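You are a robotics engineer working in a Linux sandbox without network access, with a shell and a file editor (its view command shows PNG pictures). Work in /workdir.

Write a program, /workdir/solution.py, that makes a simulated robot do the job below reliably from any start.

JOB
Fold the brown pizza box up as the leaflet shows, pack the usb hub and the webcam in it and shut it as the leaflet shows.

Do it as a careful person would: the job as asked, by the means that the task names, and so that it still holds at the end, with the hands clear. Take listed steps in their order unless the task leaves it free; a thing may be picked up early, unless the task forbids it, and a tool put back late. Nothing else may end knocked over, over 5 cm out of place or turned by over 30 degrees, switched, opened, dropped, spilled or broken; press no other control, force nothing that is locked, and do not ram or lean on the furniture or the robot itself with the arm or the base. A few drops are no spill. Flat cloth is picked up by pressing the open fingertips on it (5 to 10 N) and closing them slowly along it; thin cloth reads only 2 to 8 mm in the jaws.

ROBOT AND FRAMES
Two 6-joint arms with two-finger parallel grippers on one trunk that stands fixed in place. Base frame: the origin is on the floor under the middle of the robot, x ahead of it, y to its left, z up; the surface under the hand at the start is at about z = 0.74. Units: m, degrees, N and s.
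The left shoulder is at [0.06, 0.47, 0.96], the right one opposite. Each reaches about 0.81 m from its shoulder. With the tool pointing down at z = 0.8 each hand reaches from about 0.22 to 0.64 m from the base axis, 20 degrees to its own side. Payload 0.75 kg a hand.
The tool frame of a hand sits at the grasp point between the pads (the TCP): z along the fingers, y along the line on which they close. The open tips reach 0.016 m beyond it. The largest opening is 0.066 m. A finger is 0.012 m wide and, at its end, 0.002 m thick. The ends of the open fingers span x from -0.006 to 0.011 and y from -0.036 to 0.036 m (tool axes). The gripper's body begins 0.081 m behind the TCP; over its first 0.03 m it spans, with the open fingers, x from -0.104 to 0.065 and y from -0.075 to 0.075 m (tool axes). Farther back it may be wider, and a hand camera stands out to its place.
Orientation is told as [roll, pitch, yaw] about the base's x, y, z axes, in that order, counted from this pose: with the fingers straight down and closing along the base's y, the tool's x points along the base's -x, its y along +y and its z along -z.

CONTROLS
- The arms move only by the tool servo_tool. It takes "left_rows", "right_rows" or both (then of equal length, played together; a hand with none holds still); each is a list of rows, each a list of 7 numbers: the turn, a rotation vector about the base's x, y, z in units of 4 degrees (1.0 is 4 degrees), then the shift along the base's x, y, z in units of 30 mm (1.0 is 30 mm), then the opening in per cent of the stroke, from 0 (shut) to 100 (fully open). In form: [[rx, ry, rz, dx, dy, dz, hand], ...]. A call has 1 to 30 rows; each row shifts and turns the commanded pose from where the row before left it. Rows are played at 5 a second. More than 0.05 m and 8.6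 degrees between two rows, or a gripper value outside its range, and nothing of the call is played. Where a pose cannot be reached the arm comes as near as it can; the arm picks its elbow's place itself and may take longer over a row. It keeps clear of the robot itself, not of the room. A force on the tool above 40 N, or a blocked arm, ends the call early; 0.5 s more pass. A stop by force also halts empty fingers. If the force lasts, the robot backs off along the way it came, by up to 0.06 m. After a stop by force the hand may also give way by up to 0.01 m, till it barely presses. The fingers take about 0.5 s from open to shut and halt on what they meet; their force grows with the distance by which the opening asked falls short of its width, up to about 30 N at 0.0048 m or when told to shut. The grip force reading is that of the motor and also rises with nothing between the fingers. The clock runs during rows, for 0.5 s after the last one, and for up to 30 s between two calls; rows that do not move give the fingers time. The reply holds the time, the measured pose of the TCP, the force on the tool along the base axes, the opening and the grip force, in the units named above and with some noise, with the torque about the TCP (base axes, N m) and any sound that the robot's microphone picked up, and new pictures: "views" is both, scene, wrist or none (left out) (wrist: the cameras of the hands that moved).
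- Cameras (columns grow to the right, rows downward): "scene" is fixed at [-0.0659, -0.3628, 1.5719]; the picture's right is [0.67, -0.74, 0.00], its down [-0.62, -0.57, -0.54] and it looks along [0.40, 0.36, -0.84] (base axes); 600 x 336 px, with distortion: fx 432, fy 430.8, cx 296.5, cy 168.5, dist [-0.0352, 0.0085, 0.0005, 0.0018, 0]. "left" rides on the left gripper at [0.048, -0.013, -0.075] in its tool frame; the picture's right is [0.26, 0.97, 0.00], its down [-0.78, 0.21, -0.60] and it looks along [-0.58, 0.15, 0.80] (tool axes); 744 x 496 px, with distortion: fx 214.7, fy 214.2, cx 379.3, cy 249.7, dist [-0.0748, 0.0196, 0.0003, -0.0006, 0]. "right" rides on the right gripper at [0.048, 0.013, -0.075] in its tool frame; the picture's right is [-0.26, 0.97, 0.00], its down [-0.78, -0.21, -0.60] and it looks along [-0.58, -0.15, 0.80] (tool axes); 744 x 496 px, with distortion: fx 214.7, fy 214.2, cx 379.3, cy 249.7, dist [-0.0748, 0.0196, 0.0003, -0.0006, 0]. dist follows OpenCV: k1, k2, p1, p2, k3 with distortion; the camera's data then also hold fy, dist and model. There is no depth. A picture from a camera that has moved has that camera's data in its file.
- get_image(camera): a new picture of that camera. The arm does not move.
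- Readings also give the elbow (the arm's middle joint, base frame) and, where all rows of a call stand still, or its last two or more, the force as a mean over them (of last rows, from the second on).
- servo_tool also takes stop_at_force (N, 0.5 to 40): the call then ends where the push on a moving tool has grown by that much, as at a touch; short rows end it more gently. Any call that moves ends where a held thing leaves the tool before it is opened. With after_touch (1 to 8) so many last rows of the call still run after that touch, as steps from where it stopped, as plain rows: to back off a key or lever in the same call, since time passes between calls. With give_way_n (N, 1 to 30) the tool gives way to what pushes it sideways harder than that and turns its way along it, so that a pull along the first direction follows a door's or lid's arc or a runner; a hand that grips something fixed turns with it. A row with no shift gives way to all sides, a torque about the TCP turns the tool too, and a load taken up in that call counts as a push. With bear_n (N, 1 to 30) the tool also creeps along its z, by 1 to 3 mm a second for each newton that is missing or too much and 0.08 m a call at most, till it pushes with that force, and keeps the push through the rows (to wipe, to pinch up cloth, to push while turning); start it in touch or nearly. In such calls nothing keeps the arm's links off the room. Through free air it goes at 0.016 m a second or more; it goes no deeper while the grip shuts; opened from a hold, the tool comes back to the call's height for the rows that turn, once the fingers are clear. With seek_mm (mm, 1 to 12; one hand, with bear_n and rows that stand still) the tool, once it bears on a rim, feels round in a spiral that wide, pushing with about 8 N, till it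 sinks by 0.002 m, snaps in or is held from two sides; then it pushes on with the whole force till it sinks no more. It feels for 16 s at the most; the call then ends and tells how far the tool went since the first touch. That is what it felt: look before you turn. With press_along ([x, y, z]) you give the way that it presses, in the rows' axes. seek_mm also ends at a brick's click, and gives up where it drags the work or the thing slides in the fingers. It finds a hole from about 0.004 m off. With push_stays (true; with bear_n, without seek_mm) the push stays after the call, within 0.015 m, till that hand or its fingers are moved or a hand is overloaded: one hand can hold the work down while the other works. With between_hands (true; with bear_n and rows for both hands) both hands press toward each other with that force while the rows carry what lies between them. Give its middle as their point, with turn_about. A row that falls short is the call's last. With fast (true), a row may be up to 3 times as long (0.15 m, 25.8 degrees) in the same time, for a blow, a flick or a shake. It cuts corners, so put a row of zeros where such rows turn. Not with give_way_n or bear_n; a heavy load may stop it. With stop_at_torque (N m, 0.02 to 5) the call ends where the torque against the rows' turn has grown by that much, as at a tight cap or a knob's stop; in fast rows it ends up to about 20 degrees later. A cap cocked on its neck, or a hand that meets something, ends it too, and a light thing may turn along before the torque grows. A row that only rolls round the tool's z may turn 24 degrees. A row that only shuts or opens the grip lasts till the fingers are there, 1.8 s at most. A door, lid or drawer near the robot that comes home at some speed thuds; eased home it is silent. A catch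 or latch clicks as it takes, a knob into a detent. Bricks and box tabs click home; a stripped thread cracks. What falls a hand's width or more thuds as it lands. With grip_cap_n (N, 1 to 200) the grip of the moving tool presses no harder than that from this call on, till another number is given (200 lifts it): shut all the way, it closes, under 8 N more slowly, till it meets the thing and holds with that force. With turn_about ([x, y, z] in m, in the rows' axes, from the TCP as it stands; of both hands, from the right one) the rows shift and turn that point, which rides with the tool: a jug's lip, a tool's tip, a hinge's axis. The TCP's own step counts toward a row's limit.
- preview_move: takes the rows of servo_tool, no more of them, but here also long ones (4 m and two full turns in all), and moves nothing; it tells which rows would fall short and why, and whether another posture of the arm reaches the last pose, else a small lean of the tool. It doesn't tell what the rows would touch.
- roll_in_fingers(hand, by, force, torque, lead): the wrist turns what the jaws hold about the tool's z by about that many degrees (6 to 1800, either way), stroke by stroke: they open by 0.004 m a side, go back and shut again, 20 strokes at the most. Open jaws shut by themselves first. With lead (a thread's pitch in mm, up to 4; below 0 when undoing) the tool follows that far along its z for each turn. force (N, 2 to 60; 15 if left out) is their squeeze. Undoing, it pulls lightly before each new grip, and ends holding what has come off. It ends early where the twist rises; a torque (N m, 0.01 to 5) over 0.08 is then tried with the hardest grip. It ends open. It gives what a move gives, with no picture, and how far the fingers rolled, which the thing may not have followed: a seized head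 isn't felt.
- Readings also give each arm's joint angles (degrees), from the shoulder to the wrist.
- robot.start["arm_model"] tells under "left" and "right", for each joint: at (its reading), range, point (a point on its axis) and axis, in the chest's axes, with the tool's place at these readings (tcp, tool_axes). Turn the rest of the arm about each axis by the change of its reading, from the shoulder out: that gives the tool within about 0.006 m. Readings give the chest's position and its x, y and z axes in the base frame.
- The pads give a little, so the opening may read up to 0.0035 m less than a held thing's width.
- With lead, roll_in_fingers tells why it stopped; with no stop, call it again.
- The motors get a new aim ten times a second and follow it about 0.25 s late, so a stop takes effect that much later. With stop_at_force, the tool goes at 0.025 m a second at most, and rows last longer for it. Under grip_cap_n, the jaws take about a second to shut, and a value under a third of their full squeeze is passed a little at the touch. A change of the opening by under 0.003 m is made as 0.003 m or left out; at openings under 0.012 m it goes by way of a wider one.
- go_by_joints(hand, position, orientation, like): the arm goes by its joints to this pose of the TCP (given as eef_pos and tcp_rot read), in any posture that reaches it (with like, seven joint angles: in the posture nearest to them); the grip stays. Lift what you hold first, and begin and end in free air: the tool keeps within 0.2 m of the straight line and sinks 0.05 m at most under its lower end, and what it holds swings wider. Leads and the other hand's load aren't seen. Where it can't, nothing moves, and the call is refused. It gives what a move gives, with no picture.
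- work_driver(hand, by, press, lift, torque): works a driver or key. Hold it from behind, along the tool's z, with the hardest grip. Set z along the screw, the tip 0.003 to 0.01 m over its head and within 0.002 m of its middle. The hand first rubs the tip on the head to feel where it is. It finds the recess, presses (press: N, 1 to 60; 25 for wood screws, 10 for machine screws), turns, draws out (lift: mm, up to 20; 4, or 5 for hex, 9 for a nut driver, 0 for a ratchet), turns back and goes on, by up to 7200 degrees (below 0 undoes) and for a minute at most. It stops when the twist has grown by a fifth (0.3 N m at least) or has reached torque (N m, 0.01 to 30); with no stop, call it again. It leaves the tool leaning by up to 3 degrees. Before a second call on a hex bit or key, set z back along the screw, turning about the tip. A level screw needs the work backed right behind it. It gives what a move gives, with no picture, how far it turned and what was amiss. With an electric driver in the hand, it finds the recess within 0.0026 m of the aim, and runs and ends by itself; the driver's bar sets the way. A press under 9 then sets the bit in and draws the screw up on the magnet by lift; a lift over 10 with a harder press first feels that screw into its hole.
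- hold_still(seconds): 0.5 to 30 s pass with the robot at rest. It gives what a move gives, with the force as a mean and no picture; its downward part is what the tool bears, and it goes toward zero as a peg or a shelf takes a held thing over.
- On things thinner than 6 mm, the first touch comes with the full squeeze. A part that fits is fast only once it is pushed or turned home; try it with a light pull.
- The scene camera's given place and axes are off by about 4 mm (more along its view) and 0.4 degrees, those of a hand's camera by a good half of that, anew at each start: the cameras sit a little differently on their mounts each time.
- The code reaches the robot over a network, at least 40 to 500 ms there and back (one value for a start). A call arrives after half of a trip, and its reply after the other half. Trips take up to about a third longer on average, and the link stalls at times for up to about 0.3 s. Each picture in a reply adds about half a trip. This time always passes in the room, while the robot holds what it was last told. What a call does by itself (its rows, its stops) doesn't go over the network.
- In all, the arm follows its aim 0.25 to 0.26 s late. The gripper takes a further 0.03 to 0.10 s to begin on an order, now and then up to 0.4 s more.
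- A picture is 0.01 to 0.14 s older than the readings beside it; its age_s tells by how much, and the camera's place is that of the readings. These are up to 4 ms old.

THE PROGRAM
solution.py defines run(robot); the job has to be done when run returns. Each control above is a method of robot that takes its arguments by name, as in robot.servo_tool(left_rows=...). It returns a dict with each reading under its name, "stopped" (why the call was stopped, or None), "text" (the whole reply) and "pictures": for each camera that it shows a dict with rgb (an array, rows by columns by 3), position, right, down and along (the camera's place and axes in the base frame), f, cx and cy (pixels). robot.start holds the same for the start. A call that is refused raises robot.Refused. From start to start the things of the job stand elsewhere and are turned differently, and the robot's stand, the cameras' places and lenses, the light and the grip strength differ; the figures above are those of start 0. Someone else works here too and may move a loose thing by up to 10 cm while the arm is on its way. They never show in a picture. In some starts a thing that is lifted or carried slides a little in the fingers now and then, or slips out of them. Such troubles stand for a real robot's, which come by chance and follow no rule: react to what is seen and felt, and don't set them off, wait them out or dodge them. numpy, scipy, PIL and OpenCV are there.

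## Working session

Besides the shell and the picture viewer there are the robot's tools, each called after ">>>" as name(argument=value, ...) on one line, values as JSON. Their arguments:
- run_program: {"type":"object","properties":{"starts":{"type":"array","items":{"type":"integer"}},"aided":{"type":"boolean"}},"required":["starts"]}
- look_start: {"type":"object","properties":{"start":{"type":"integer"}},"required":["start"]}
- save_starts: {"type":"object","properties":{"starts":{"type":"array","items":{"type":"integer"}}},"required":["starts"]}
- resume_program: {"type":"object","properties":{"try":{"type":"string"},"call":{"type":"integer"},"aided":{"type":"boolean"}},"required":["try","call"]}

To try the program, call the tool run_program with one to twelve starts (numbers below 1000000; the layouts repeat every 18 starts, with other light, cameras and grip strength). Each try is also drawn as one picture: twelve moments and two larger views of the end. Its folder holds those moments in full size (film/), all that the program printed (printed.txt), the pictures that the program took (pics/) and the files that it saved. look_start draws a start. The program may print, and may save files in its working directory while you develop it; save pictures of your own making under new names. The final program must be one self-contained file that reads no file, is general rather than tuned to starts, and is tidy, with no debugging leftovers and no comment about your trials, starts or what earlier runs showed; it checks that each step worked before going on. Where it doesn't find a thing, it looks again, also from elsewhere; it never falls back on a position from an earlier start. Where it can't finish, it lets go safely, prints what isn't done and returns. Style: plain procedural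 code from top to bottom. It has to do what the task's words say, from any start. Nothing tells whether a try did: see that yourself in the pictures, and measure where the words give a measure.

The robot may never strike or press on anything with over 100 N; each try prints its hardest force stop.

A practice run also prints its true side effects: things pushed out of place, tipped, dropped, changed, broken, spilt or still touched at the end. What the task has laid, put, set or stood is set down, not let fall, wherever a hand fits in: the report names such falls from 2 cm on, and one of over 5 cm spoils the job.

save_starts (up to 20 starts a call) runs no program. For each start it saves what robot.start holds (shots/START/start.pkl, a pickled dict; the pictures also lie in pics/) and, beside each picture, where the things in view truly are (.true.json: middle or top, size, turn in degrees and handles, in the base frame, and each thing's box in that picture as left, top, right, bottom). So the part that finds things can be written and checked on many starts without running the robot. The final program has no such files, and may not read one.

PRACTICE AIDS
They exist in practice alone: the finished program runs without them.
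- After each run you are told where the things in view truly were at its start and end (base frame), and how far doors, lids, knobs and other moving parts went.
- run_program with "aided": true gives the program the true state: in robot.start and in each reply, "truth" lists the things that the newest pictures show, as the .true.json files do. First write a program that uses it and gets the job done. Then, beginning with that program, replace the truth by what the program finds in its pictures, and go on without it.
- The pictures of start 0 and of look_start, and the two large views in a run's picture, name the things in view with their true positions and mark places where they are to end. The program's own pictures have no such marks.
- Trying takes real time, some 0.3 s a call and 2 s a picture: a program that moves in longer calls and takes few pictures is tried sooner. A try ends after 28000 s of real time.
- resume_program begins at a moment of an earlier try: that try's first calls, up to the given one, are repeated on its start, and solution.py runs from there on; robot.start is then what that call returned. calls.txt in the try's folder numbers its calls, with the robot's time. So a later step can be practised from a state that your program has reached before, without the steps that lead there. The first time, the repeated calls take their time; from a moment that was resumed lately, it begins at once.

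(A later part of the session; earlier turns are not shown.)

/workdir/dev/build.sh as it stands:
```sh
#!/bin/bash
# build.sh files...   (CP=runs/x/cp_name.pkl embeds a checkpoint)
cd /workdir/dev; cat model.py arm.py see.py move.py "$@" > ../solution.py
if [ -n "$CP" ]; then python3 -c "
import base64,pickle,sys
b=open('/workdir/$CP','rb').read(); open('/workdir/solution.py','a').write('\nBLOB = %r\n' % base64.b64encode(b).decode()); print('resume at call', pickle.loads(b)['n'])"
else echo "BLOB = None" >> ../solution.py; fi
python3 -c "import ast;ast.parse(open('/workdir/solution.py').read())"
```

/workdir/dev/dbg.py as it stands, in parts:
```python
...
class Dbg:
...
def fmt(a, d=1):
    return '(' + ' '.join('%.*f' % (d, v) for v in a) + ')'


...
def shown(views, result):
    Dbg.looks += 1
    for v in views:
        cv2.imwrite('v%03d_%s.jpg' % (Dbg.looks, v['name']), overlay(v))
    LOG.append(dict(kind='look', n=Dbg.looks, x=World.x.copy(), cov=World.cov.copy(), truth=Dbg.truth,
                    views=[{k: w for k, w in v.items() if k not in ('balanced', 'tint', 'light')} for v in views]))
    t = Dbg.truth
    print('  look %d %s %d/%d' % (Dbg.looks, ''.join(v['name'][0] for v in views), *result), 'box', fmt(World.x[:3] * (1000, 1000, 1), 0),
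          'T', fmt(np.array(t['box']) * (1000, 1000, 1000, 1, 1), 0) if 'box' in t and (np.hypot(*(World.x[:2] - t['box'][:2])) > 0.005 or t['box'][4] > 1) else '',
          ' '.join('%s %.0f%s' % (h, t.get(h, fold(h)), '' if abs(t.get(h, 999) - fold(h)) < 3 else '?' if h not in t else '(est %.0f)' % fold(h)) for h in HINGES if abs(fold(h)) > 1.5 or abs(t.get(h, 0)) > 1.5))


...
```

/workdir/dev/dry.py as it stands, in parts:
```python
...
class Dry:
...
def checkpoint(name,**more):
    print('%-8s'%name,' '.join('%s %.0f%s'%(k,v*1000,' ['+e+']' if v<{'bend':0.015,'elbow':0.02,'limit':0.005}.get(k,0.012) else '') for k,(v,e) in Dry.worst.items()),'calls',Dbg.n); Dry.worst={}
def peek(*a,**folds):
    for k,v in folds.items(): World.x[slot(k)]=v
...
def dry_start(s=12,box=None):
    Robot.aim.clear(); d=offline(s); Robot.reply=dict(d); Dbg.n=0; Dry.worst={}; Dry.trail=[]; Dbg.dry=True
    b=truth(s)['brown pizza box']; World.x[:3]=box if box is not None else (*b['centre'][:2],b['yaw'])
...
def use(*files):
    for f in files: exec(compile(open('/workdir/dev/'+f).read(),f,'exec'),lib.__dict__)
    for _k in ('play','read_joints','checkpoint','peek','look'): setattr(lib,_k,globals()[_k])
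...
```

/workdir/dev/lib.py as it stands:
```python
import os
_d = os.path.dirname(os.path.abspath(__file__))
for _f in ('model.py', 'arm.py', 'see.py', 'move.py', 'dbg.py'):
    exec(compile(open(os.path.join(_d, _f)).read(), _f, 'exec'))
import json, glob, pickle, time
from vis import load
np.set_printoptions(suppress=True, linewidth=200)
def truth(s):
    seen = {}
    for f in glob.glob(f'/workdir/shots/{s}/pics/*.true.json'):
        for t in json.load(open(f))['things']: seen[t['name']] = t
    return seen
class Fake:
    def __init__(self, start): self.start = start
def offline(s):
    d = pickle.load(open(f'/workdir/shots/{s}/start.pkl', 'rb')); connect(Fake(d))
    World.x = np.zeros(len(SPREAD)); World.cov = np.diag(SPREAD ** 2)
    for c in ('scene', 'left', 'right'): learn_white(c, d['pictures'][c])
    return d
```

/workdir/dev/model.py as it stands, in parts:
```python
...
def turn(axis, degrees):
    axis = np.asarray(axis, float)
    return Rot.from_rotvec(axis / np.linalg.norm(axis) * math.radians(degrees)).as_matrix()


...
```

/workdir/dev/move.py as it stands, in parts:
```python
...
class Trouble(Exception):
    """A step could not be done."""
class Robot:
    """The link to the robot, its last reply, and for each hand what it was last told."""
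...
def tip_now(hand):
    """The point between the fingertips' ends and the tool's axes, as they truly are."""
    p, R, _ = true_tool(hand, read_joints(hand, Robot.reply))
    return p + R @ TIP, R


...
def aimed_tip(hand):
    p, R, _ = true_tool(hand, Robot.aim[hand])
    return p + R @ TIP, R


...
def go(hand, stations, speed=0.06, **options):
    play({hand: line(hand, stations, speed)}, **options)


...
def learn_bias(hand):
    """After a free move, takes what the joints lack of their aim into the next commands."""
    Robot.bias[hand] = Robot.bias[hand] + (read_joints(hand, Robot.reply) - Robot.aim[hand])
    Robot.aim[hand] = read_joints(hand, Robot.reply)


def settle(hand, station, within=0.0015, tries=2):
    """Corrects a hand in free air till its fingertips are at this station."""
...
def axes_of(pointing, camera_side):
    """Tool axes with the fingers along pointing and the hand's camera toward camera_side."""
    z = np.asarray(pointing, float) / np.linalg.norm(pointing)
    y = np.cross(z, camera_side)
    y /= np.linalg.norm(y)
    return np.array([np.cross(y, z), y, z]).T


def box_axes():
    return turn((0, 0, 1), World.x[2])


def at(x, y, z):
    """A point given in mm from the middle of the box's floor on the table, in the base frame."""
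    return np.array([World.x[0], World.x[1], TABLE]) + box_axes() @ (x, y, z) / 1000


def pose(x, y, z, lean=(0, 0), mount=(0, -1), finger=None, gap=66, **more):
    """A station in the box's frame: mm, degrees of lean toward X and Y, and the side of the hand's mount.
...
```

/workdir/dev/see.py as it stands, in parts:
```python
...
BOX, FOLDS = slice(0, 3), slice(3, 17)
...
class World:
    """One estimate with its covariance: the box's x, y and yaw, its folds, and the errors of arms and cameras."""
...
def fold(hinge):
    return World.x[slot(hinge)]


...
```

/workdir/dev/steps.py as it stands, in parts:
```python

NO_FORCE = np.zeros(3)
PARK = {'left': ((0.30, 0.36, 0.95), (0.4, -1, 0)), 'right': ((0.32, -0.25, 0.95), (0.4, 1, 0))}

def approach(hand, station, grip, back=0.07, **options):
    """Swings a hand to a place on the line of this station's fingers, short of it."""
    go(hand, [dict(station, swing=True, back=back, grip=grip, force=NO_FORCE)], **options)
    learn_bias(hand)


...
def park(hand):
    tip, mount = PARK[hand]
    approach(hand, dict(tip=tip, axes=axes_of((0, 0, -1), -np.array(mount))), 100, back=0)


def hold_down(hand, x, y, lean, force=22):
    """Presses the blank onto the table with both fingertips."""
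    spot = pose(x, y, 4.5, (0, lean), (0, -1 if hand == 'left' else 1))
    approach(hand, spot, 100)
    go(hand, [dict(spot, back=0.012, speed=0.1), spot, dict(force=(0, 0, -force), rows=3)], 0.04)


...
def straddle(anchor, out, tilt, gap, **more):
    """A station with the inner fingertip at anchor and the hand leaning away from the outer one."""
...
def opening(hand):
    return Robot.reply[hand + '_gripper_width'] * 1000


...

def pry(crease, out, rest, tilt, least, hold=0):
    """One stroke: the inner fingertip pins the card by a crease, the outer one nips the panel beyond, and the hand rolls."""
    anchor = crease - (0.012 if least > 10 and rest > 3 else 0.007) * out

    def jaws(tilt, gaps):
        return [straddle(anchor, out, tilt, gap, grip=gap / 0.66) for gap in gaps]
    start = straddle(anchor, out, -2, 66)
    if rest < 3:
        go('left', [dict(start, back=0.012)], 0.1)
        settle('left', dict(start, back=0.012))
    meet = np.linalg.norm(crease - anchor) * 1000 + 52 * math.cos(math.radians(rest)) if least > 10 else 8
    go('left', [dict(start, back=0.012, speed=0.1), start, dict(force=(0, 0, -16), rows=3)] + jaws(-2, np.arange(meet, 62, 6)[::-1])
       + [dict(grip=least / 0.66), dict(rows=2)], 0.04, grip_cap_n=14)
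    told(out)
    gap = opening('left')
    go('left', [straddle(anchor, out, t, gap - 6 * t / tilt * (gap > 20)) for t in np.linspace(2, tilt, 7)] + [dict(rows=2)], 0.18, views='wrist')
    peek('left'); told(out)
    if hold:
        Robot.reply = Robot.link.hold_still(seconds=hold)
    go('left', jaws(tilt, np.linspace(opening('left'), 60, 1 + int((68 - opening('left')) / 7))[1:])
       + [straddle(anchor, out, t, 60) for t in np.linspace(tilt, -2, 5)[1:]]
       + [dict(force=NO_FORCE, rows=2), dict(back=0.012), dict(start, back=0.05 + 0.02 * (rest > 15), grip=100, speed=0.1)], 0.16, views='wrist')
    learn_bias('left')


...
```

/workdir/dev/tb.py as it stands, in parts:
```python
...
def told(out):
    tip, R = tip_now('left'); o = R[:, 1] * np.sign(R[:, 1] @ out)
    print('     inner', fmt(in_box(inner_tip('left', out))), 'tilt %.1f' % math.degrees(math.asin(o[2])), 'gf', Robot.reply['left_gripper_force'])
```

>>> resume_program(try="runs/014_start12", call=7, aided=true)

```text
start 12: the program ran to its end; ended at 39 s after 16 calls; force stops 0; side effects: kit is still touched; picture: runs/020_start12/film.png
truly, at the start (base frame, m): brown pizza box middle [0.358, 0.087, 0.741], turned -5.0 degrees; usb hub middle [0.35, -0.286, 0.748], turned -26.0 degrees; brown pizza box inside top [0.358, 0.088, 0.743], turned -5.0 degrees; webcam middle [0.286, -0.18, 0.749], turned -42.0 degrees; brown pizza box front wall middle [0.349, -0.02, 0.741], turned to -0.0 degrees (shut 90.0, open 0.0); brown pizza box left side middle [0.251, 0.096, 0.741], turned to -0.0 degrees (shut 90.0, open 0.0); brown pizza box wall top middle [0.346, -0.049, 0.741], turned to -0.0 degrees (shut 90.0, open 0.0); brown pizza box right side middle [0.465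, 0.077, 0.741], turned to -0.0 degrees (shut 90.0, open 0.0); brown pizza box left front ear middle [0.242, -0.011, 0.741], turned to -0.0 degrees (shut 90.0, open 0.0); brown pizza box inner wall middle [0.344, -0.077, 0.741], turned to -0.0 degrees (shut 90.0, open 0.0); brown pizza box back wall middle [0.368, 0.194, 0.741], turned to -0.0 degrees (shut 90.0, open 0.0); brown pizza box right front ear middle [0.455, -0.03, 0.741], turned to -0.0 degrees (shut 90.0, open 0.0); brown pizza box left back ear middle [0.261, 0.202, 0.741], turned to 0.0 degrees (shut 90.0, open 0.0); brown pizza box right back ear middle [0.474, 0.184, 0.741], turned to 0.0 degrees (shut 90.0, open 0.0); hard disk middle [0.405, -0.398, 0.789], turned -90.0 degrees; leaflet middle [0.625, 0.015, 0.873], turned -89.0 degrees
truly, at the end (base frame, m): brown pizza box middle [0.331, 0.123, 0.741], turned -5.0 degrees; usb hub middle [0.35, -0.286, 0.748], turned -26.0 degrees; brown pizza box inside top [0.332, 0.124, 0.743], turned -5.0 degrees; webcam middle [0.286, -0.18, 0.749], turned -42.0 degrees; brown pizza box right side middle [0.438, 0.114, 0.747], turned to 13.2 degrees (shut 90.0, open 0.0); brown pizza box right back ear middle [0.446, 0.22, 0.747], turned to 0.3 degrees (shut 90.0, open 0.0); brown pizza box back wall middle [0.341, 0.23, 0.741], turned to 0.1 degrees (shut 90.0, open 0.0); brown pizza box right front ear middle [0.428, 0.007, 0.747], turned to 0.3 degrees (shut 90.0, open 0.0); brown pizza box front wall middle [0.322, 0.016, 0.742], turned to 0.2 degrees (shut 90.0, open 0.0); brown pizza box wall top middle [0.32, -0.013, 0.742], turned to -0.0 degrees (shut 90.0, open 0.0); brown pizza box right lid wing middle [0.446, 0.326, 0.742], turned to 0.0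 degrees (shut 90.0, open 0.0); brown pizza box left side middle [0.225, 0.132, 0.742], turned to 0.4 degrees (shut 90.0, open 0.0); brown pizza box inner wall middle [0.317, -0.041, 0.742], turned to -0.0 degrees (shut 90.0, open 0.0); brown pizza box lid middle [0.349, 0.331, 0.742], turned to -0.1 degrees (shut 90.0, open 0.0); brown pizza box left back ear middle [0.234, 0.238, 0.742], turned to 0.3 degrees (shut 90.0, open 0.0); brown pizza box left front ear middle [0.216, 0.025, 0.742], turned to 0.3 degrees (shut 90.0, open 0.0)
truly, parts that move: brown pizza box front wall turns from 90 (shut) to 0 (open) degrees: -0 at the start, -0 to 0.2 on the way, 0.2 at the end; brown pizza box left side turns from 90 (shut) to 0 (open) degrees: -0 at the start, -0 to 0.4 on the way, 0.4 at the end; brown pizza box wall top turns from 90 (shut) to 0 (open) degrees: -0 at the start, -0 to -0 on the way, -0 at the end; brown pizza box right side turns from 90 (shut) to 0 (open) degrees: -0 at the start, -0 to 34 on the way, 13.2 at the end; brown pizza box left front ear turns from 90 (shut) to 0 (open) degrees: -0 at the start, -0 to 0.3 on the way, 0.3 at the end; brown pizza box inner wall turns from 90 (shut) to 0 (open) degrees: -0 at the start, -0 to -0 on the way, -0 at the end; brown pizza box back wall turns from 90 (shut) to 0 (open) degrees: -0 at the start, -0 to 0.1 on the way, 0.1 at the end; brown pizza box right front ear turns from 90 (shut) to 0 (open) degrees: -0 at the start, -0 to 0.3 on the way, 0.3 at the end
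  look 7 l 123/417 box (344 118 -6) T  
  tilt -2.6 w 65.5 gf 0.0 in (73.4 2.6) out (138.9 -0.3) box (343.0 118.0 741.0 -6.0 0.0) side+ 0.4 F [0.0, -0.9, 25.3]
  tilt -2.7 w 56.8 gf 5.8 in (73.4 2.7) out (130.2 0.0) box (345.0 118.0 741.0 -6.0 0.0) side+ 0.4 F [8.9, -6.4, 13.3]
  tilt -0.1 w 56.5 gf 5.1 in (74.2 3.0) out (130.7 2.9) box (343.0 119.0 741.0 -5.0 0.0) side+ 3.4 F [10.5, -8.5, 11.1]
  tilt 3.1 w 56.3 gf 9.3 in (73.7 2.8) out (129.9 5.9) box (343.0 119.0 741.0 -5.0 0.0) side+ 6.9 F [10.8, -8.6, 12.3]
  tilt 5.7 w 56.3 gf 9.1 in (73.4 3.1) out (129.5 8.7) box (343.0 119.0 741.0 -5.0 0.0) side+ 9.8 F [9.2, -6.5, 12.0]
  tilt 9.4 w 56.0 gf 8.4 in (74.2 3.5) out (129.5 12.7) box (342.0 119.0 741.0 -5.0 0.0) side+ 14.0 F [9.9, -7.3, 11.3]
  tilt 13.4 w 55.7 gf 7.3 in (73.8 3.2) out (128.0 16.1) box (342.0 119.0 741.0 -5.0 0.0) side+ 18.5 F [9.7, -7.3, 10.9]
  tilt 17.3 w 55.4 gf 6.5 in (74.1 3.7) out (127.0 20.1) box (341.0 120.0 741.0 -5.0 0.0) side+ 22.9 F [9.7, -7.5, 11.1]
  tilt 22.4 w 55.1 gf 5.2 in (74.2 3.9) out (125.1 24.9) box (339.0 120.0 741.0 -5.0 0.0) side+ 28.6 F [8.3, -6.6, 9.8]
  tilt 27.9 w 53.4 gf 4.5 in (74.5 4.1) out (121.7 29.1) box (338.0 121.0 741.0 -5.0 0.0) side+ 34.0 F [8.8, -5.7, 9.3]
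  tilt 34.7 w 39.7 gf 0.1 in (80.1 4.3) out (112.7 27.0) box (331.0 123.0 741.0 -5.0 0.0) side+ 13.2 F [5.0, -2.7, 5.9]
  tilt 41.9 w 38.3 gf 0.0 in (79.8 4.4) out (108.3 30.0) box (331.0 123.0 741.0 -5.0 0.0) side+ 13.2 F [2.7, -0.9, 18.6]
```

```bash
cd /workdir && python3 - <<'EOF'
s=open('dev/steps.py').read()
i=s.index('def pry(')
s=s[:i]+'''def edge_in_jaws(width, inboard, angle, tilt):
    """The gap (mm) at which the outer pad meets a panel's edge, and how far up the pad that is."""
    a, t = np.radians(angle - tilt), math.radians(tilt)
    across = width * np.cos(a) + 1.5 * np.sin(a) + inboard * math.cos(t) - 1.5 * math.sin(t)
    up = width * np.sin(a) - 1.5 * np.cos(a) - inboard * math.sin(t) - 1.5 * math.cos(t)
    return across - 0.08 * up, up


def roll_plan(width, inboard, rest, top):
    """Tilts and gaps that turn a panel up: its edge sticks to the outer pad till it is steep enough to slide."""
    height, plan = edge_in_jaws(width, inboard, rest, -3)[1], []
    for tilt in np.linspace(-3, top, round((top + 3) / 5) + 1):
        angles = tilt + np.arange(0, 86.0)
        gaps, heights = edge_in_jaws(width, inboard, angles, tilt)
        k = np.searchsorted(heights[:60], height)
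        plan.append((tilt, gaps[k if k < 60 else -1]))
    if k == 60:
        angles = top + np.arange(90, 171.0 - top)
        angle = math.radians(angles[edge_in_jaws(width, inboard, angles, top)[0] > -2][-1])
        plan.append((top, (1.5 + inboard * math.sin(angle) + 1.5 * math.cos(angle)) / math.sin(angle - math.radians(top))))
    return [(t0 + (t1 - t0) * k / n, g0 + (g1 - g0) * k / n) for (t0, g0), (t1, g1) in zip(plan, plan[1:])
            for n in [max(1, math.ceil((g0 - g1) / 5))] for k in range(1, n + 1)]


def pry(crease, out, width, rest, inboard, top):
    """One stroke: the inner fingertip pins the card by a crease, the outer one nips the panel beyond, and the hand rolls."""
    anchor = crease - inboard / 1000 * out

    def jaws(tilt, gaps):
        return [straddle(anchor, out, tilt, gap, grip=gap / 0.66) for gap in gaps]
    start = straddle(anchor, out, -3, 66)
    over = dict(start, back=0.012 + width / 1000 * math.sin(math.radians(rest)))
    go('left', [over], 0.1)
    settle('left', over)
    meet = edge_in_jaws(width, inboard, rest, -3)[0]
    go('left', [dict(start, back=0.008, speed=0.08), start, dict(force=(0, 0, -18), rows=3)] + jaws(-3, np.arange(meet, 62, 6)[::-1])
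       + [dict(grip=(meet - 8) / 0.66), dict(rows=2)], 0.04, grip_cap_n=8)
    told(out); print('     meet %.1f inboard %.1f' % (meet, inboard))
    if rest < 5:
        plan = [(tilt, opening('left')) for tilt in np.linspace(0, top, 7)]
        go('left', [straddle(anchor, out, *step) for step in plan] + [dict(rows=2)], 0.12, views='wrist')
    else:
        plan = roll_plan(width, inboard + min(0, opening('left') + 1.5 - meet) * (rest < 50), rest, top)
        grips, stations = [opening('left') - 1.5], []
        for tilt, gap in plan + plan[-1:]:
            stations.append(straddle(anchor, out, tilt, gap, grip=grips[-1] / 0.66))
            if gap - 3 < grips[-1] - 3:
                grips.append(gap - 3)
        go('left', stations + [dict(rows=2)], 0.15, grip_cap_n=200, views='wrist')
        print('     plan end', fmt(plan[-1]))
    told(out); peek('left')
    go('left', jaws(top, np.linspace(opening('left'), 66, 2 + int((66 - opening('left')) / 8))[1:])
       + [straddle(anchor, out, t, 66) for t in np.linspace(top, 0, 5)[1:]]
       + [dict(force=NO_FORCE, rows=2), dict(back=0.012), dict(start, back=0.07, speed=0.1)], 0.16, grip_cap_n=200, views='wrist')
    learn_bias('left')


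CREASES = {'side+': ((81.5, 25), (1, 0), 51), 'side-': ((-81.5, 25), (-1, 0), 51), 'flap': ((0, 286.2), (0, 1), 42.3),
           'wing+': ((77, 225), (1, 0), 43), 'wing-': ((-77, 225), (-1, 0), 43)}


def stand_up(hinge, goal=83):
    """Folds a panel up from the table, stroke by stroke, till it stays at this angle."""
    place, way, width = CREASES[hinge]
    out = box_axes() @ (*way, 0)
    approach('left', straddle(at(*place, 3) - 0.01 * out, out, -3, 66), 100, views='wrist')
    peek('left')
    for _ in range(9):
        rest = fold(hinge)
        if rest > goal:
            return
        inboard = 7 if rest < 5 else min(61 - width * math.cos(math.radians(rest)), 0.88 * width)
        top = 24 if rest < 5 else 46 if inboard < 0.7 * width else 33
        pry(at(*place, 3), box_axes() @ (*way, 0), width, rest, inboard, top)
        peek('left', **{hinge: 10 if rest < 5 else 30 if rest < 20 else 45 if rest < 35 else 74 if rest < 60 else 87})
    raise Trouble('a panel does not stay up')
'''
open('dev/steps.py','w').write(s)
EOF
cat > dev/t9.py <<'EOF'

def rest(robot):
    Dbg.quiet = True
    stand_up('side+')
    checkpoint('b')
    stand_up('side-')
    checkpoint('c')
EOF
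cd dev && cat > tmp.py <<'EOF'
from dry import *
use('steps.py','t9.py')
for a in ((51,11,10,46),(51,16,28,46),(51,24,43,46),(51,45,74,33),(43,19,10,46),(43,24,30,46)):
    print(a,' '.join('%.0f/%.0f'%p for p in lib.roll_plan(*a)))
for box in ((0.343,0.118,-6),(0.365,0.118,-3)):
    dry_start(12,box); lib.park('right'); Dry.worst={}
    try: lib.rest(None)
    except Trouble as e: print('TROUBLE',e)
EOF
python3 tmp.py | grep -v "meet\|plan end"
```

```text
(51, 11, 10, 46) 2/60 7/59 12/59 17/58 22/58 26/57 31/56 36/55 41/54 46/53
(51, 16, 28, 46) 2/58 7/56 12/55 17/53 22/52 26/51 31/49 36/47 41/45 46/43
(51, 24, 43, 46) 2/55 7/53 12/49 13/45 14/40 15/35 16/30 17/25 22/24 26/24 31/23 36/22 41/20 46/19 46/15 46/11
(51, 45, 74, 33) 2/47 7/47 12/46 18/46 23/44 28/43 33/41 33/36 33/31 33/26 33/21 33/16 33/11
(43, 19, 10, 46) 2/60 7/59 12/59 17/58 22/56 26/55 31/54 36/52 41/50 46/48
(43, 24, 30, 46) 2/57 7/56 12/53 17/51 22/48 26/45 31/42 32/38 33/34 34/30 35/26 36/22 41/20 46/19 46/14 46/9
b        hands 114 table 19 platform 50 leaflet 14 body-box 18 bend 27 elbow 61 limit 20 calls 22
c        hands 164 table 19 platform -5 [l(-104 25 1)] leaflet 90 body-box 10 [l(-41 25 6)side+] bend 34 elbow 75 limit 16 calls 43
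b        hands 114 table 19 platform 61 leaflet -3 [l(107 25 1)] body-box 18 bend 29 elbow 61 limit 17 calls 22
c        hands 165 table 19 platform 4 [l(-108 25 9)] leaflet 73 body-box 10 [l(-41 25 6)side+] bend 36 elbow 70 limit 14 calls 43
```

```bash
cd /workdir && cat > dev/t9.py <<'EOF'

def rest(robot):
    Dbg.quiet = True
    stand_up('side+')
    checkpoint('b')
EOF
CP=runs/014_start12/cp_a.pkl dev/build.sh dbg.py tb.py steps.py t9.py
```

```text
resume at call 7
```

>>> resume_program(try="runs/014_start12", call=7, aided=true)

```text
start 12: the program ran to its end; ended at 125 s after 37 calls; force stops 0; side effects: kit is still touched; kit right side is still touched; picture: runs/021_start12/film.png
truly, at the start (base frame, m): brown pizza box middle [0.358, 0.087, 0.741], turned -5.0 degrees; usb hub middle [0.35, -0.286, 0.748], turned -26.0 degrees; brown pizza box inside top [0.358, 0.088, 0.743], turned -5.0 degrees; webcam middle [0.286, -0.18, 0.749], turned -42.0 degrees; brown pizza box front wall middle [0.349, -0.02, 0.741], turned to -0.0 degrees (shut 90.0, open 0.0); brown pizza box left side middle [0.251, 0.096, 0.741], turned to -0.0 degrees (shut 90.0, open 0.0); brown pizza box wall top middle [0.346, -0.049, 0.741], turned to -0.0 degrees (shut 90.0, open 0.0); brown pizza box right side middle [0.465, 0.077, 0.741], turned to -0.0 degrees (shut 90.0, open 0.0); brown pizza box left front ear middle [0.242, -0.011, 0.741], turned to -0.0 degrees (shut 90.0, open 0.0); brown pizza box inner wall middle [0.344, -0.077, 0.741], turned to -0.0 degrees (shut 90.0, open 0.0); brown pizza box back wall middle [0.368, 0.194, 0.741], turned to -0.0 degrees (shut 90.0, open 0.0); brown pizza box right front ear middle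 [0.455, -0.03, 0.741], turned to -0.0 degrees (shut 90.0, open 0.0); brown pizza box left back ear middle [0.261, 0.202, 0.741], turned to 0.0 degrees (shut 90.0, open 0.0); brown pizza box right back ear middle [0.474, 0.184, 0.741], turned to 0.0 degrees (shut 90.0, open 0.0); hard disk middle [0.405, -0.398, 0.789], turned -90.0 degrees; leaflet middle [0.625, 0.015, 0.873], turned -89.0 degrees
truly, at the end (base frame, m): brown pizza box middle [0.249, 0.144, 0.741], turned -6.0 degrees; usb hub middle [0.35, -0.286, 0.748], turned -26.0 degrees; brown pizza box inside top [0.249, 0.145, 0.743], turned -6.0 degrees; webcam middle [0.286, -0.18, 0.749], turned -42.0 degrees; brown pizza box right side middle [0.321, 0.136, 0.765], turned to 110.7 degrees (shut 90.0, open 0.0); brown pizza box right back ear middle [0.333, 0.242, 0.765], turned to -1.0 degrees (shut 90.0, open 0.0); brown pizza box back wall middle [0.261, 0.25, 0.741], turned to 0.1 degrees (shut 90.0, open 0.0); brown pizza box right front ear middle [0.309, 0.029, 0.766], turned to -1.0 degrees (shut 90.0, open 0.0); brown pizza box front wall middle [0.237, 0.037, 0.742], turned to 0.3 degrees (shut 90.0, open 0.0); brown pizza box left side middle [0.142, 0.156, 0.742], turned to 0.5 degrees (shut 90.0, open 0.0); brown pizza box wall top middle [0.234, 0.008, 0.742], turned to -0.2 degrees (shut 90.0, open 0.0); brown pizza box left back ear middle [0.154, 0.262, 0.742], turned to 0.3 degrees (shut 90.0, open 0.0); brown pizza box lid middle [0.272, 0.352, 0.742], turned to -0.1 degrees (shut 90.0, open 0.0); brown pizza box right lid wing middle [0.368, 0.344, 0.742], turned to 0.1 degrees (shut 90.0, open 0.0); brown pizza box inner wall middle [0.23, -0.02, 0.742], turned to -0.2 degrees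 (shut 90.0, open 0.0); brown pizza box left lid wing middle [0.176, 0.366, 0.742], turned to 0.2 degrees (shut 90.0, open 0.0)
truly, parts that move: brown pizza box front wall turns from 90 (shut) to 0 (open) degrees: -0 at the start, -0 to 0.8 on the way, 0.3 at the end; brown pizza box left side turns from 90 (shut) to 0 (open) degrees: -0 at the start, -0 to 0.6 on the way, 0.5 at the end; brown pizza box wall top turns from 90 (shut) to 0 (open) degrees: -0 at the start, -0.2 to -0 on the way, -0.2 at the end; brown pizza box right side turns from 90 (shut) to 0 (open) degrees: -0 at the start, -0 to 140.6 on the way, 110.7 at the end; brown pizza box left front ear turns from 90 (shut) to 0 (open) degrees: -0 at the start, -0 to 0.5 on the way, 0.4 at the end; brown pizza box inner wall turns from 90 (shut) to 0 (open) degrees: -0 at the start, -0.2 to -0 on the way, -0.2 at the end; brown pizza box back wall turns from 90 (shut) to 0 (open) degrees: -0 at the start, -0 to 0.2 on the way, 0.1 at the end; brown pizza box right front ear turns from 90 (shut) to 0 (open) degrees: -0 at the start, -8.9 to 0.3 on the way, -1 at the end
  look 7 l 122/417 box (344 118 -6) T  
     inner (74.4 26.6 2.6) tilt -2.7 gf 7.9
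     meet 58.1 inboard 7.0
     inner (70.9 28.2 4.0) tilt 22.7 gf 5.4
  look 8 l 95/309 box (340 119 -5) T  side+ 28
  look 9 l 114/417 box (336 122 -6) T  side+ 9
     inner (72.1 25.5 2.8) tilt -2.4 gf 9.5
     meet 60.3 inboard 10.6
     plan end (46.0 53.0)
     inner (66.4 25.4 4.9) tilt 42.7 gf 0.1
  look 10 l 94/275 box (328 123 -4) T  side+ 58
  look 11 l 126/420 box (329 123 -4) T  side+ 27
     inner (70.7 27.8 2.7) tilt -2.8 gf 4.9
     meet 58.6 inboard 15.6
     plan end (46.0 43.9)
     inner (64.5 29.7 4.4) tilt 43.5 gf 0.1
  look 12 l 59/285 box (327 123 -4) T  side+ 85
  look 13 l 126/423 box (322 126 -3) T  side+ 43
     inner (59.1 27.8 2.7) tilt -2.9 gf 0.5
     meet 57.4 inboard 24.3
     plan end (46.0 9.8)
     inner (55.8 30.5 4.5) tilt 43.5 gf 4.0
  look 14 l 31/302 box (312 130 -3) T  side+ 135 fear+ -2 bear+ -2
  look 15 l 103/423 box (308 130 -3) T  side+ 72
     inner (37.8 28.2 2.6) tilt -3.1 gf 0.5
     meet 54.9 inboard 44.9
     plan end (33.0 11.5)
     inner (38.9 30.3 6.4) tilt 31.5 gf 12.9
  look 16 l 51/315 box (284 138 -5) T  side+ 138 fear+ -5 bear+ -5
  look 17 l 90/428 box (278 136 -5) T  side+ 77
     inner (37.1 28.8 2.4) tilt -3.3 gf 5.0
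     meet 50.4 inboard 44.9
     plan end (33.0 11.5)
     inner (39.9 29.8 7.3) tilt 31.5 gf 11.5
  look 18 l 56/315 box (259 143 -7) T  side+ 141 fear+ -9 bear+ -9
  look 19 l 79/437 box (254 142 -7) T  side+ 81
     inner (36.4 27.5 2.5) tilt -3.3 gf 8.7
     meet 47.1 inboard 44.9
TROUBLE a move was cut short: out of reach
```

```bash
cd /workdir && ls runs/021_start12/cp_* | xargs -n1 basename | sort -V | tr '\n' ' '; python3 - <<'EOF'
s=open('dev/steps.py').read()
s=s.replace("def pry(crease, out, width, rest, inboard, top):","def pry(crease, out, width, rest, inboard, top, most=137, hold=0):")
s=s.replace("def roll_plan(width, inboard, rest, top):","def roll_plan(width, inboard, rest, top, most):")
s=s.replace("np.arange(90, 171.0 - top)","np.arange(86, most + 1.0 - top)")
s=s.replace("(rest < 50), rest, top)","(rest < 50), rest, top, most)")
s=s.replace("""    told(out); peek('left')
    go('left', jaws(top""","""    told(out); peek('left')
    if hold:
        Robot.reply = Robot.link.hold_still(seconds=hold)
    go('left', jaws(top""")
open('dev/steps.py','w').write(s)
EOF
cat > dev/t9.py <<'EOF'

def rest(robot):
    Dbg.quiet = True
    import time
    for hold in (30, 30):
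        rest = fold('side+'); t0 = time.time()
        pry(at(81.5, 25, 3), box_axes() @ (1, 0, 0), 51, rest, min(24, 61 - 51 * math.cos(math.radians(rest))), 46, hold=hold)
        peek('left'); print('clock', Robot.reply['clock'], time.time() - t0)
    Robot.reply = Robot.link.hold_still(seconds=30); peek('left'); print(Dbg.truth['side+'], time.time() - t0)
EOF
CP=runs/021_start12/cp_23.pkl dev/build.sh dbg.py tb.py steps.py t9.py
```

```text
cp_8.pkl cp_13.pkl cp_14.pkl cp_19.pkl cp_20.pkl cp_24.pkl cp_25.pkl cp_29.pkl cp_30.pkl cp_34.pkl cp_35.pkl cp_39.pkl cp_40.pkl Traceback (most recent call last):
  File "<string>", line 3, in <module>
    b=open('/workdir/runs/021_start12/cp_23.pkl','rb').read(); open('/workdir/solution.py','a').write('\nBLOB = %r\n' % base64.b64encode(b).decode()); print('resume at call', pickle.loads(b)['n'])
      ~~~~^^^^^^^^^^^^^^^^^^^^^^^^^^^^^^^^^^^^^^^^^^^^
FileNotFoundError: [Errno 2] No such file or directory: '/workdir/runs/021_start12/cp_23.pkl'
```

```bash
cd /workdir && sed -i "s/print('  look %d %s %d\/%d' % (Dbg.looks, /print('  #%d look %d %s %d\/%d' % (Dbg.n, Dbg.looks, /" dev/dbg.py && CP=runs/021_start12/cp_25.pkl dev/build.sh dbg.py tb.py steps.py t9.py
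```

```text
resume at call 25
```

>>> resume_program(try="runs/021_start12", call=25, aided=true)

```text
start 12: the program ran to its end; ended at 194 s after 14 calls; force stops 0; side effects: none; picture: runs/022_start12/film.png
truly, at the start (base frame, m): brown pizza box middle [0.358, 0.087, 0.741], turned -5.0 degrees; usb hub middle [0.35, -0.286, 0.748], turned -26.0 degrees; brown pizza box inside top [0.358, 0.088, 0.743], turned -5.0 degrees; webcam middle [0.286, -0.18, 0.749], turned -42.0 degrees; brown pizza box front wall middle [0.349, -0.02, 0.741], turned to -0.0 degrees (shut 90.0, open 0.0); brown pizza box left side middle [0.251, 0.096, 0.741], turned to -0.0 degrees (shut 90.0, open 0.0); brown pizza box wall top middle [0.346, -0.049, 0.741], turned to -0.0 degrees (shut 90.0, open 0.0); brown pizza box right side middle [0.465, 0.077, 0.741], turned to -0.0 degrees (shut 90.0, open 0.0); brown pizza box left front ear middle [0.242, -0.011, 0.741], turned to -0.0 degrees (shut 90.0, open 0.0); brown pizza box inner wall middle [0.344, -0.077, 0.741], turned to -0.0 degrees (shut 90.0, open 0.0); brown pizza box back wall middle [0.368, 0.194, 0.741], turned to -0.0 degrees (shut 90.0, open 0.0); brown pizza box right front ear middle [0.455, -0.03, 0.741], turned to -0.0 degrees (shut 90.0, open 0.0); brown pizza box left back ear middle [0.261, 0.202, 0.741], turned to 0.0 degrees (shut 90.0, open 0.0); brown pizza box right back ear middle [0.474, 0.184, 0.741], turned to 0.0 degrees (shut 90.0, open 0.0); hard disk middle [0.405, -0.398, 0.789], turned -90.0 degrees; leaflet middle [0.625, 0.015, 0.873], turned -89.0 degrees
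truly, at the end (base frame, m): brown pizza box middle [0.302, 0.132, 0.741], turned -2.0 degrees; usb hub middle [0.35, -0.286, 0.748], turned -26.0 degrees; brown pizza box inside top [0.302, 0.134, 0.743], turned -2.0 degrees; webcam middle [0.286, -0.18, 0.749], turned -42.0 degrees; brown pizza box right side middle [0.387, 0.13, 0.767], turned to 81.0 degrees (shut 90.0, open 0.0); brown pizza box right back ear middle [0.391, 0.236, 0.767], turned to -1.0 degrees (shut 90.0, open 0.0); brown pizza box right front ear middle [0.384, 0.022, 0.767], turned to -1.0 degrees (shut 90.0, open 0.0); brown pizza box back wall middle [0.305, 0.24, 0.742], turned to 0.0 degrees (shut 90.0, open 0.0); brown pizza box front wall middle [0.298, 0.025, 0.742], turned to 0.1 degrees (shut 90.0, open 0.0); brown pizza box wall top middle [0.297, -0.004, 0.742], turned to -0.1 degrees (shut 90.0, open 0.0); brown pizza box right lid wing middle [0.405, 0.342, 0.742], turned to 0.1 degrees (shut 90.0, open 0.0); brown pizza box inner wall middle [0.296, -0.032, 0.742], turned to -0.1 degrees (shut 90.0, open 0.0); brown pizza box left side middle [0.194, 0.136, 0.742], turned to 0.5 degrees (shut 90.0, open 0.0); brown pizza box lid middle [0.308, 0.342, 0.742], turned to -0.0 degrees (shut 90.0, open 0.0); leaflet middle [0.625, 0.015, 0.873], turned -89.0 degrees; brown pizza box left back ear middle [0.198, 0.242, 0.742], turned to 0.2 degrees (shut 90.0, open 0.0)
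truly, parts that move: brown pizza box front wall turns from 90 (shut) to 0 (open) degrees: -0 at the start, -0 to 0.5 on the way, 0.1 at the end; brown pizza box left side turns from 90 (shut) to 0 (open) degrees: -0 at the start, -0 to 0.5 on the way, 0.5 at the end; brown pizza box wall top turns from 90 (shut) to 0 (open) degrees: -0 at the start, -0.1 to -0 on the way, -0.1 at the end; brown pizza box right side turns from 90 (shut) to 0 (open) degrees: -0 at the start, -0 to 136.2 on the way, 81 at the end; brown pizza box left front ear turns from 90 (shut) to 0 (open) degrees: -0 at the start, -0 to 0.5 on the way, 0.5 at the end; brown pizza box inner wall turns from 90 (shut) to 0 (open) degrees: -0 at the start, -0.1 to -0 on the way, -0.1 at the end; brown pizza box back wall turns from 90 (shut) to 0 (open) degrees: -0 at the start, -0 to 0.2 on the way, 0 at the end; brown pizza box right front ear turns from 90 (shut) to 0 (open) degrees: -0 at the start, -3.4 to 0.3 on the way, -1 at the end
     inner (58.9 27.3 2.7) tilt -2.9 gf 2.7
     meet 57.1 inboard 24.0
     plan end (46.0 13.3)
     inner (54.0 29.2 4.2) tilt 43.2 gf 0.1
  #29 look 14 l 31/297 box (312 130 -3) T  side+ 130
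  #31 look 15 l 96/431 box (310 130 -3) T  side+ 78
clock 115.5 51.518956899642944
     inner (53.4 30.9 2.7) tilt -3.9 gf 3.0
     meet 29.3 inboard 24.0
     plan end (46.0 16.8)
     inner (53.0 29.3 4.0) tilt 43.1 gf 2.1
  #35 look 16 l 36/313 box (304 133 -2) T  side+ 136 fear+ -2 bear+ -2
  #37 look 17 l 87/436 box (302 133 -2) T  side+ 81
clock 162.3 58.96202826499939
  #39 look 18 l 94/435 box (302 133 -2) T  side+ 81
81.0 78.47922587394714
```

```bash
cd /workdir
python3 - <<'EOF'
s=open('dev/steps.py').read()
i=s.index('def hold_down(')
j=s.index('def edge_in_jaws(')
k=s.index('def pry(')
s=s[:i]+'''def hold_down(hand, x, y, lean, force=20):
    """Presses the blank onto the table with both fingertips."""
    def spot():
        return pose(x, y, 4.5, (0, lean), (0, -1 if hand == 'left' else 1))
    approach(hand, spot(), 100, views='wrist')
    peek(hand)
    go(hand, [dict(spot(), back=0.012, speed=0.1), spot(), dict(force=(0, 0, -force), rows=3)], 0.04)


def slide(hand, goal):
    """Slides the blank to this x, y and yaw with a hand that holds it down."""
    (tip, R), press, start = aimed_tip(hand), Robot.force[hand], World.x[BOX].copy()
    change = np.asarray(goal) - start
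    way = np.r_[change[:2], 0] / max(np.linalg.norm(change[:2]), 0.01)
    stations = []
    for t in (0.02, 0.25, 0.5, 0.75, 1):
        swing, middle = turn((0, 0, 1), t * change[2]), np.r_[start[:2], 0]
        stations.append(dict(tip=middle + np.r_[t * change[:2], 0] + swing @ (tip - middle), axes=swing @ R, force=press + 5 * way))
    go(hand, stations + [dict(force=press, rows=2)], 0.05, views='wrist')
    World.x[BOX] = goal
    peek(hand)


def straddle(hand, anchor, out, tilt, gap, **more):
    """A station with the inner fingertip at anchor and the hand leaning away from the outer one."""
    t = math.radians(tilt)
    across = math.cos(t) * out + (0, 0, math.sin(t))
    pointing = math.sin(t) * out - (0, 0, math.cos(t))
    side = np.cross((0, 0, 1), out)
    return dict(tip=anchor + across * gap / 2000, axes=axes_of(pointing, side * np.sign(side @ (-0.6, SIDE[hand], 0))), **more)


def opening(hand):
    return Robot.reply[hand + '_gripper_width'] * 1000


def inner_tip(hand, out):
    tip, R = tip_now(hand)
    return tip - R[:, 1] * np.sign(R[:, 1] @ out) * opening(hand) / 2000


'''+s[j:k]+'''def pry(hand, crease, out, width, rest, inboard, top, most, hold, home):
    """One stroke: the inner fingertip pins the card by a crease, the outer one nips the panel beyond, and the hand rolls.

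    Before it lets go, the inner fingertip draws the blank toward home."""
    anchor = crease - inboard / 1000 * out

    def station(tilt, gap, **more):
        return straddle(hand, anchor + out * max(tilt, 0) * 0.0001, out, tilt, gap, **more)
    start = station(-3, 66)
    over = dict(start, back=0.012 + width / 1000 * math.sin(math.radians(rest)))
    go(hand, [over], 0.1)
    settle(hand, over)
    meet = edge_in_jaws(width, inboard, rest, -3)[0]
    go(hand, [dict(start, back=0.008, speed=0.08), start, dict(force=(0, 0, -18), rows=3)]
       + [station(-3, gap, grip=gap / 0.66) for gap in np.arange(meet, 62, 6)[::-1]]
       + [dict(grip=(meet - 8) / 0.66), dict(rows=2)], 0.04, grip_cap_n=8)
    if rest < 5:
        go(hand, [station(tilt, opening(hand)) for tilt in np.linspace(0, top, 7)] + [dict(rows=2)], 0.12)
    else:
        plan = roll_plan(width, inboard + min(0, opening(hand) + 1.5 - meet) * (rest < 50), rest, top, most)
        grips, stations = [opening(hand) - 1.5], []
        for tilt, gap in plan + plan[-1:]:
            stations.append(station(tilt, gap, grip=grips[-1] / 0.66))
            if gap < grips[-1]:
                grips.append(gap - 3)
        go(hand, stations + [dict(rows=2)], 0.15, grip_cap_n=200)
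    if hold:
        Robot.reply = Robot.link.hold_still(seconds=hold)
    gaps = np.linspace(opening(hand), 66, 2 + int((66 - opening(hand)) / 8))
    stations = [station(top, gap, grip=last / 0.66) for gap, last in zip([*gaps[1:], 66], gaps)]
    stations += [station(tilt, 66) for tilt in np.linspace(top, 0, 5)[1:]]
    draw = np.r_[home - World.x[:2], 0]
    if np.linalg.norm(draw) > 0.008:
        stations.append(dict(shift=draw, force=5 * draw / np.linalg.norm(draw) + (0, 0, -18), speed=0.06))
        World.x[:2] = home
    go(hand, stations + [dict(force=NO_FORCE, rows=2), dict(back=0.012), dict(back=0.058, speed=0.1)], 0.16, grip_cap_n=200, views='wrist')
    learn_bias(hand)


# A crease's place for the strokes, the way to the panel's edge, the panel's width and how far it can be folded over.
CREASES = {'side+': ((81.5, 35), (1, 0), 51, 140), 'side-': ((-81.5, 35), (-1, 0), 51, 140), 'flap': ((0, 286.2), (0, 1), 42.3, 170),
           'wing+': ((77, 225), (1, 0), 43, 170), 'wing-': ((-77, 225), (-1, 0), 43, 170), 'inner': ((0, -139.3), (0, -1), 48.7, 90)}


def stand_up(hand, hinge, goal, home, hold=0, leave=None):
    """Folds a panel up from the table, stroke by stroke, till it stays at this angle."""
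    place, way, width, most = CREASES[hinge]
    out = box_axes() @ (*way, 0)
    approach(hand, straddle(hand, at(*place, 3) - 0.01 * out, out, -3, 66), 100, views='wrist')
    peek(hand)
    for _ in range(9):
        rest = fold(hinge)
        if rest > goal:
            return
        inboard = 6 if rest < 5 else min(61 - width * math.cos(math.radians(rest)), 26 if most < 150 else 0.85 * width)
        top = 24 if rest < 5 else 46 if inboard < 30 else 38
        last = roll_plan(width, inboard, rest, top, most)[-1][1] < 30
        pry(hand, at(*place, 3), box_axes() @ (*way, 0), width, rest, inboard, top, most, hold * last, leave if last and leave else home)
        peek(hand, **{hinge: 80 if last else 10 if rest < 5 else 30 if rest < 20 else 45})
    raise Trouble('a panel does not stay up')


def ear_station(ear, angle, gap=None, radius=38, **more):
    """The inner fingertip on its arc round an ear's crease; the outer one stays outside the side wall."""
    s, e = (1 if '+' in ear else -1), (1 if ear[0] == 'b' else -1)
    a, b, lean = math.radians(fold('side' + ear[-1])), math.radians(angle), math.radians(22)
    up, inward = np.array([s * math.cos(a), 0, math.sin(a)]), np.array([-s * math.sin(a), 0, math.cos(a)])
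    depth = radius * math.sin(b)
    gap = float(np.clip(depth + 16, 0, 66)) if gap is None else gap
    tip = (s * 81.5, e * (78.1 + radius * math.cos(b)), 1.5) + 27 * up + (depth - gap / 2) * inward
    B = box_axes()
    return dict(tip=at(*tip), axes=axes_of(-B @ (math.cos(lean) * up + (0, e * math.sin(lean), 0)), B @ (0, e, 0)), grip=gap / 0.66, **more)


def tuck_ear(hand, ear):
    """Pushes an ear round its crease and squeezes it toward the side wall, so that it springs back square."""
    approach(hand, ear_station(ear, -35), 0, back=0.05, views='wrist')
    peek(hand)
    settle(hand, ear_station(ear, -35, back=0.04))
    go(hand, [ear_station(ear, angle) for angle in range(-35, 156, 10)] + [ear_station(ear, 165, 12), dict(rows=3)], 0.06, views='wrist')
    peek(hand, **{ear: 168})
    go(hand, [ear_station(ear, angle) for angle in range(155, 60, -15)] + [dict(back=0.05)], 0.08, views='wrist')
    learn_bias(hand)
    peek(hand, **{ear: 88})


def on_chain(front, curl, radius):
    """A point (Y, Z) on the outer face of the inner wall, for a front wall and a roll folded by these angles."""
    f, m, c = np.radians([front, front + curl / 2, front + curl])
    return (np.array([-81.5, 1.5]) + 51.1 * np.array([-math.cos(f), math.sin(f)]) + 6.7 * np.array([-math.cos(m), math.sin(m)])
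            + radius * np.array([-math.cos(c), math.sin(c)]) - 1.5 * np.array([math.sin(c), math.cos(c)]))


def front_station(point, lean, gap, finger, **more):
    """The right hand with its near (-1) or far (+1) fingertip at a point (Y, Z) before the front wall."""
    return pose(0, *point, (0, -lean), (1, 0), (0, finger), gap, grip=gap / 0.66, **more)


def raise_front():
    """Lifts the front wall, with its roll in line, on the ramp of the near finger's pad."""
    curl, ramp = fold('top') + fold('inner'), np.array([-math.sin(math.radians(35)), math.cos(math.radians(35))])
    edge = on_chain(fold('front'), curl, 48.7)
    slack = (edge[1] - 2.5) / ramp[1]
    start = front_station(edge - slack * ramp - (10, 0), 30, 66, -1)
    approach('right', start, 100, back=0.04)
    settle('right', dict(start, back=0.012))
    path = [front_station(on_chain(f, curl + 0.3 * f, 48.7) - slack * ramp + (2, 0), 30, 66, -1) for f in range(0, 81, 8)]
    go('right', [start] + path, 0.05, views='wrist')
    peek('right', front=80, top=15, inner=15)
    go('right', path[:4:-1] + [dict(shift=box_axes() @ (0, -0.025, 0)), dict(back=0.03)], 0.08, views='wrist')
    learn_bias('right')
    peek('right', front=40, top=4, inner=10)


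def roll_front():
    """The far fingertip rolls the inner wall over and down, while the near finger backs the front wall."""
    front, curl = fold('front'), fold('top') + fold('inner')
    start = front_station(on_chain(front, curl, 30) - (22, 0), 35, 0, 1)
    approach('right', start, 0, back=0.04)
    settle('right', dict(start, back=0.02))
    stations = [start] + [front_station(on_chain(front + t * (90 - front), curl + t * (40 - curl), 30), 35, 0, 1) for t in np.linspace(0, 1, 7)[:-1]]
    for curl in range(40, 181, 10):
        point, lean = on_chain(90, curl, 30), float(np.interp(curl, (60, 100, 150), (35, 22, 0)))
        behind = np.interp(curl, (60, 110), (-94, -84))
        stations.append(front_station(point, lean, (point[0] - behind) / math.cos(math.radians(lean)), 1))
        if curl in (90, 130, 160):
            go('right', stations, 0.05, views='wrist'); peek('right', 'left'); stations = []
    go('right', stations + [dict(grip=0), dict(rows=3)], 0.04, views='wrist'); peek('right', 'left')
    go('right', [dict(grip=50), dict(back=0.07)], 0.08, views='wrist')
    learn_bias('right')
    peek('right', front=90, top=90, inner=90)
'''
s=s.replace("NO_FORCE = np.zeros(3)","NO_FORCE = np.zeros(3)\nSIDE = {'left': 1, 'right': -1}")
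open('dev/steps.py','w').write(s)
EOF
cat > dev/t9.py <<'EOF'

def step(name):
    if name == 'sides':
        stand_up('left', 'side+', 76, (0.34, 0.10), 25, (0.368, 0.10))
        stand_up('left', 'side-', 76, (0.368, 0.10), 25, (0.355, 0.095))
    if name == 'hold':
        hold_down('left', -10, 30, 35)
        slide('left', (0.35, 0.095, -3))
    if name == 'ears':
        tuck_ear('right', 'fear+'); tuck_ear('right', 'fear-')
    if name == 'lift':
        stand_up('right', 'inner', 6, World.x[:2].copy())
    if name == 'raise':
        raise_front()
    if name == 'roll':
        roll_front()
    checkpoint(name)

def rest(robot):
    Dbg.quiet = True
    for name in STEPS.split():
        step(name)
STEPS = 'sides hold ears lift raise roll'
EOF
cd dev && cat > tmp.py <<'EOF'
from dry import *
use('steps.py','t9.py')
class L:
    def hold_still(self, seconds): return Robot.reply
for box in ((0.343,0.118,-6),):
    dry_start(12,box); Robot.link=L(); lib.park('right'); Dry.worst={}
    try: lib.rest(None)
    except Trouble as e: print('TROUBLE',e); import traceback; print(traceback.format_exc()[-700:])
EOF
python3 tmp.py
```

```text
sides    hands 114 table 20 platform 7 [l(-109 35 13)] leaflet 10 [l(90 35 3)] body-box 11 [l(-54 41 9)side+] bend 28 elbow 61 limit 12 calls 35
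hold     hands 191 table 39 platform 36 leaflet 99 body-box 25 bend 29 elbow 109 limit 37 calls 38
ears     hands 37 table 75 platform -4 [r(-108 -109 24)] leaflet 30 body-box 37 bend 18 elbow 32 limit 2 [r(86 -44 28)(47 68 32 23 70 -44)] calls 46
lift     hands 51 table 68 platform 19 leaflet 93 body-box 28 bend 29 elbow 48 limit 9 calls 51
raise    hands 5 [] table 64 platform 94 leaflet 98 body-box 75 bend 25 elbow 75 limit 32 calls 55
roll     hands 1 [] table 95 platform 98 leaflet 108 body-box 29 bend 27 elbow 49 limit 12 calls 62
```

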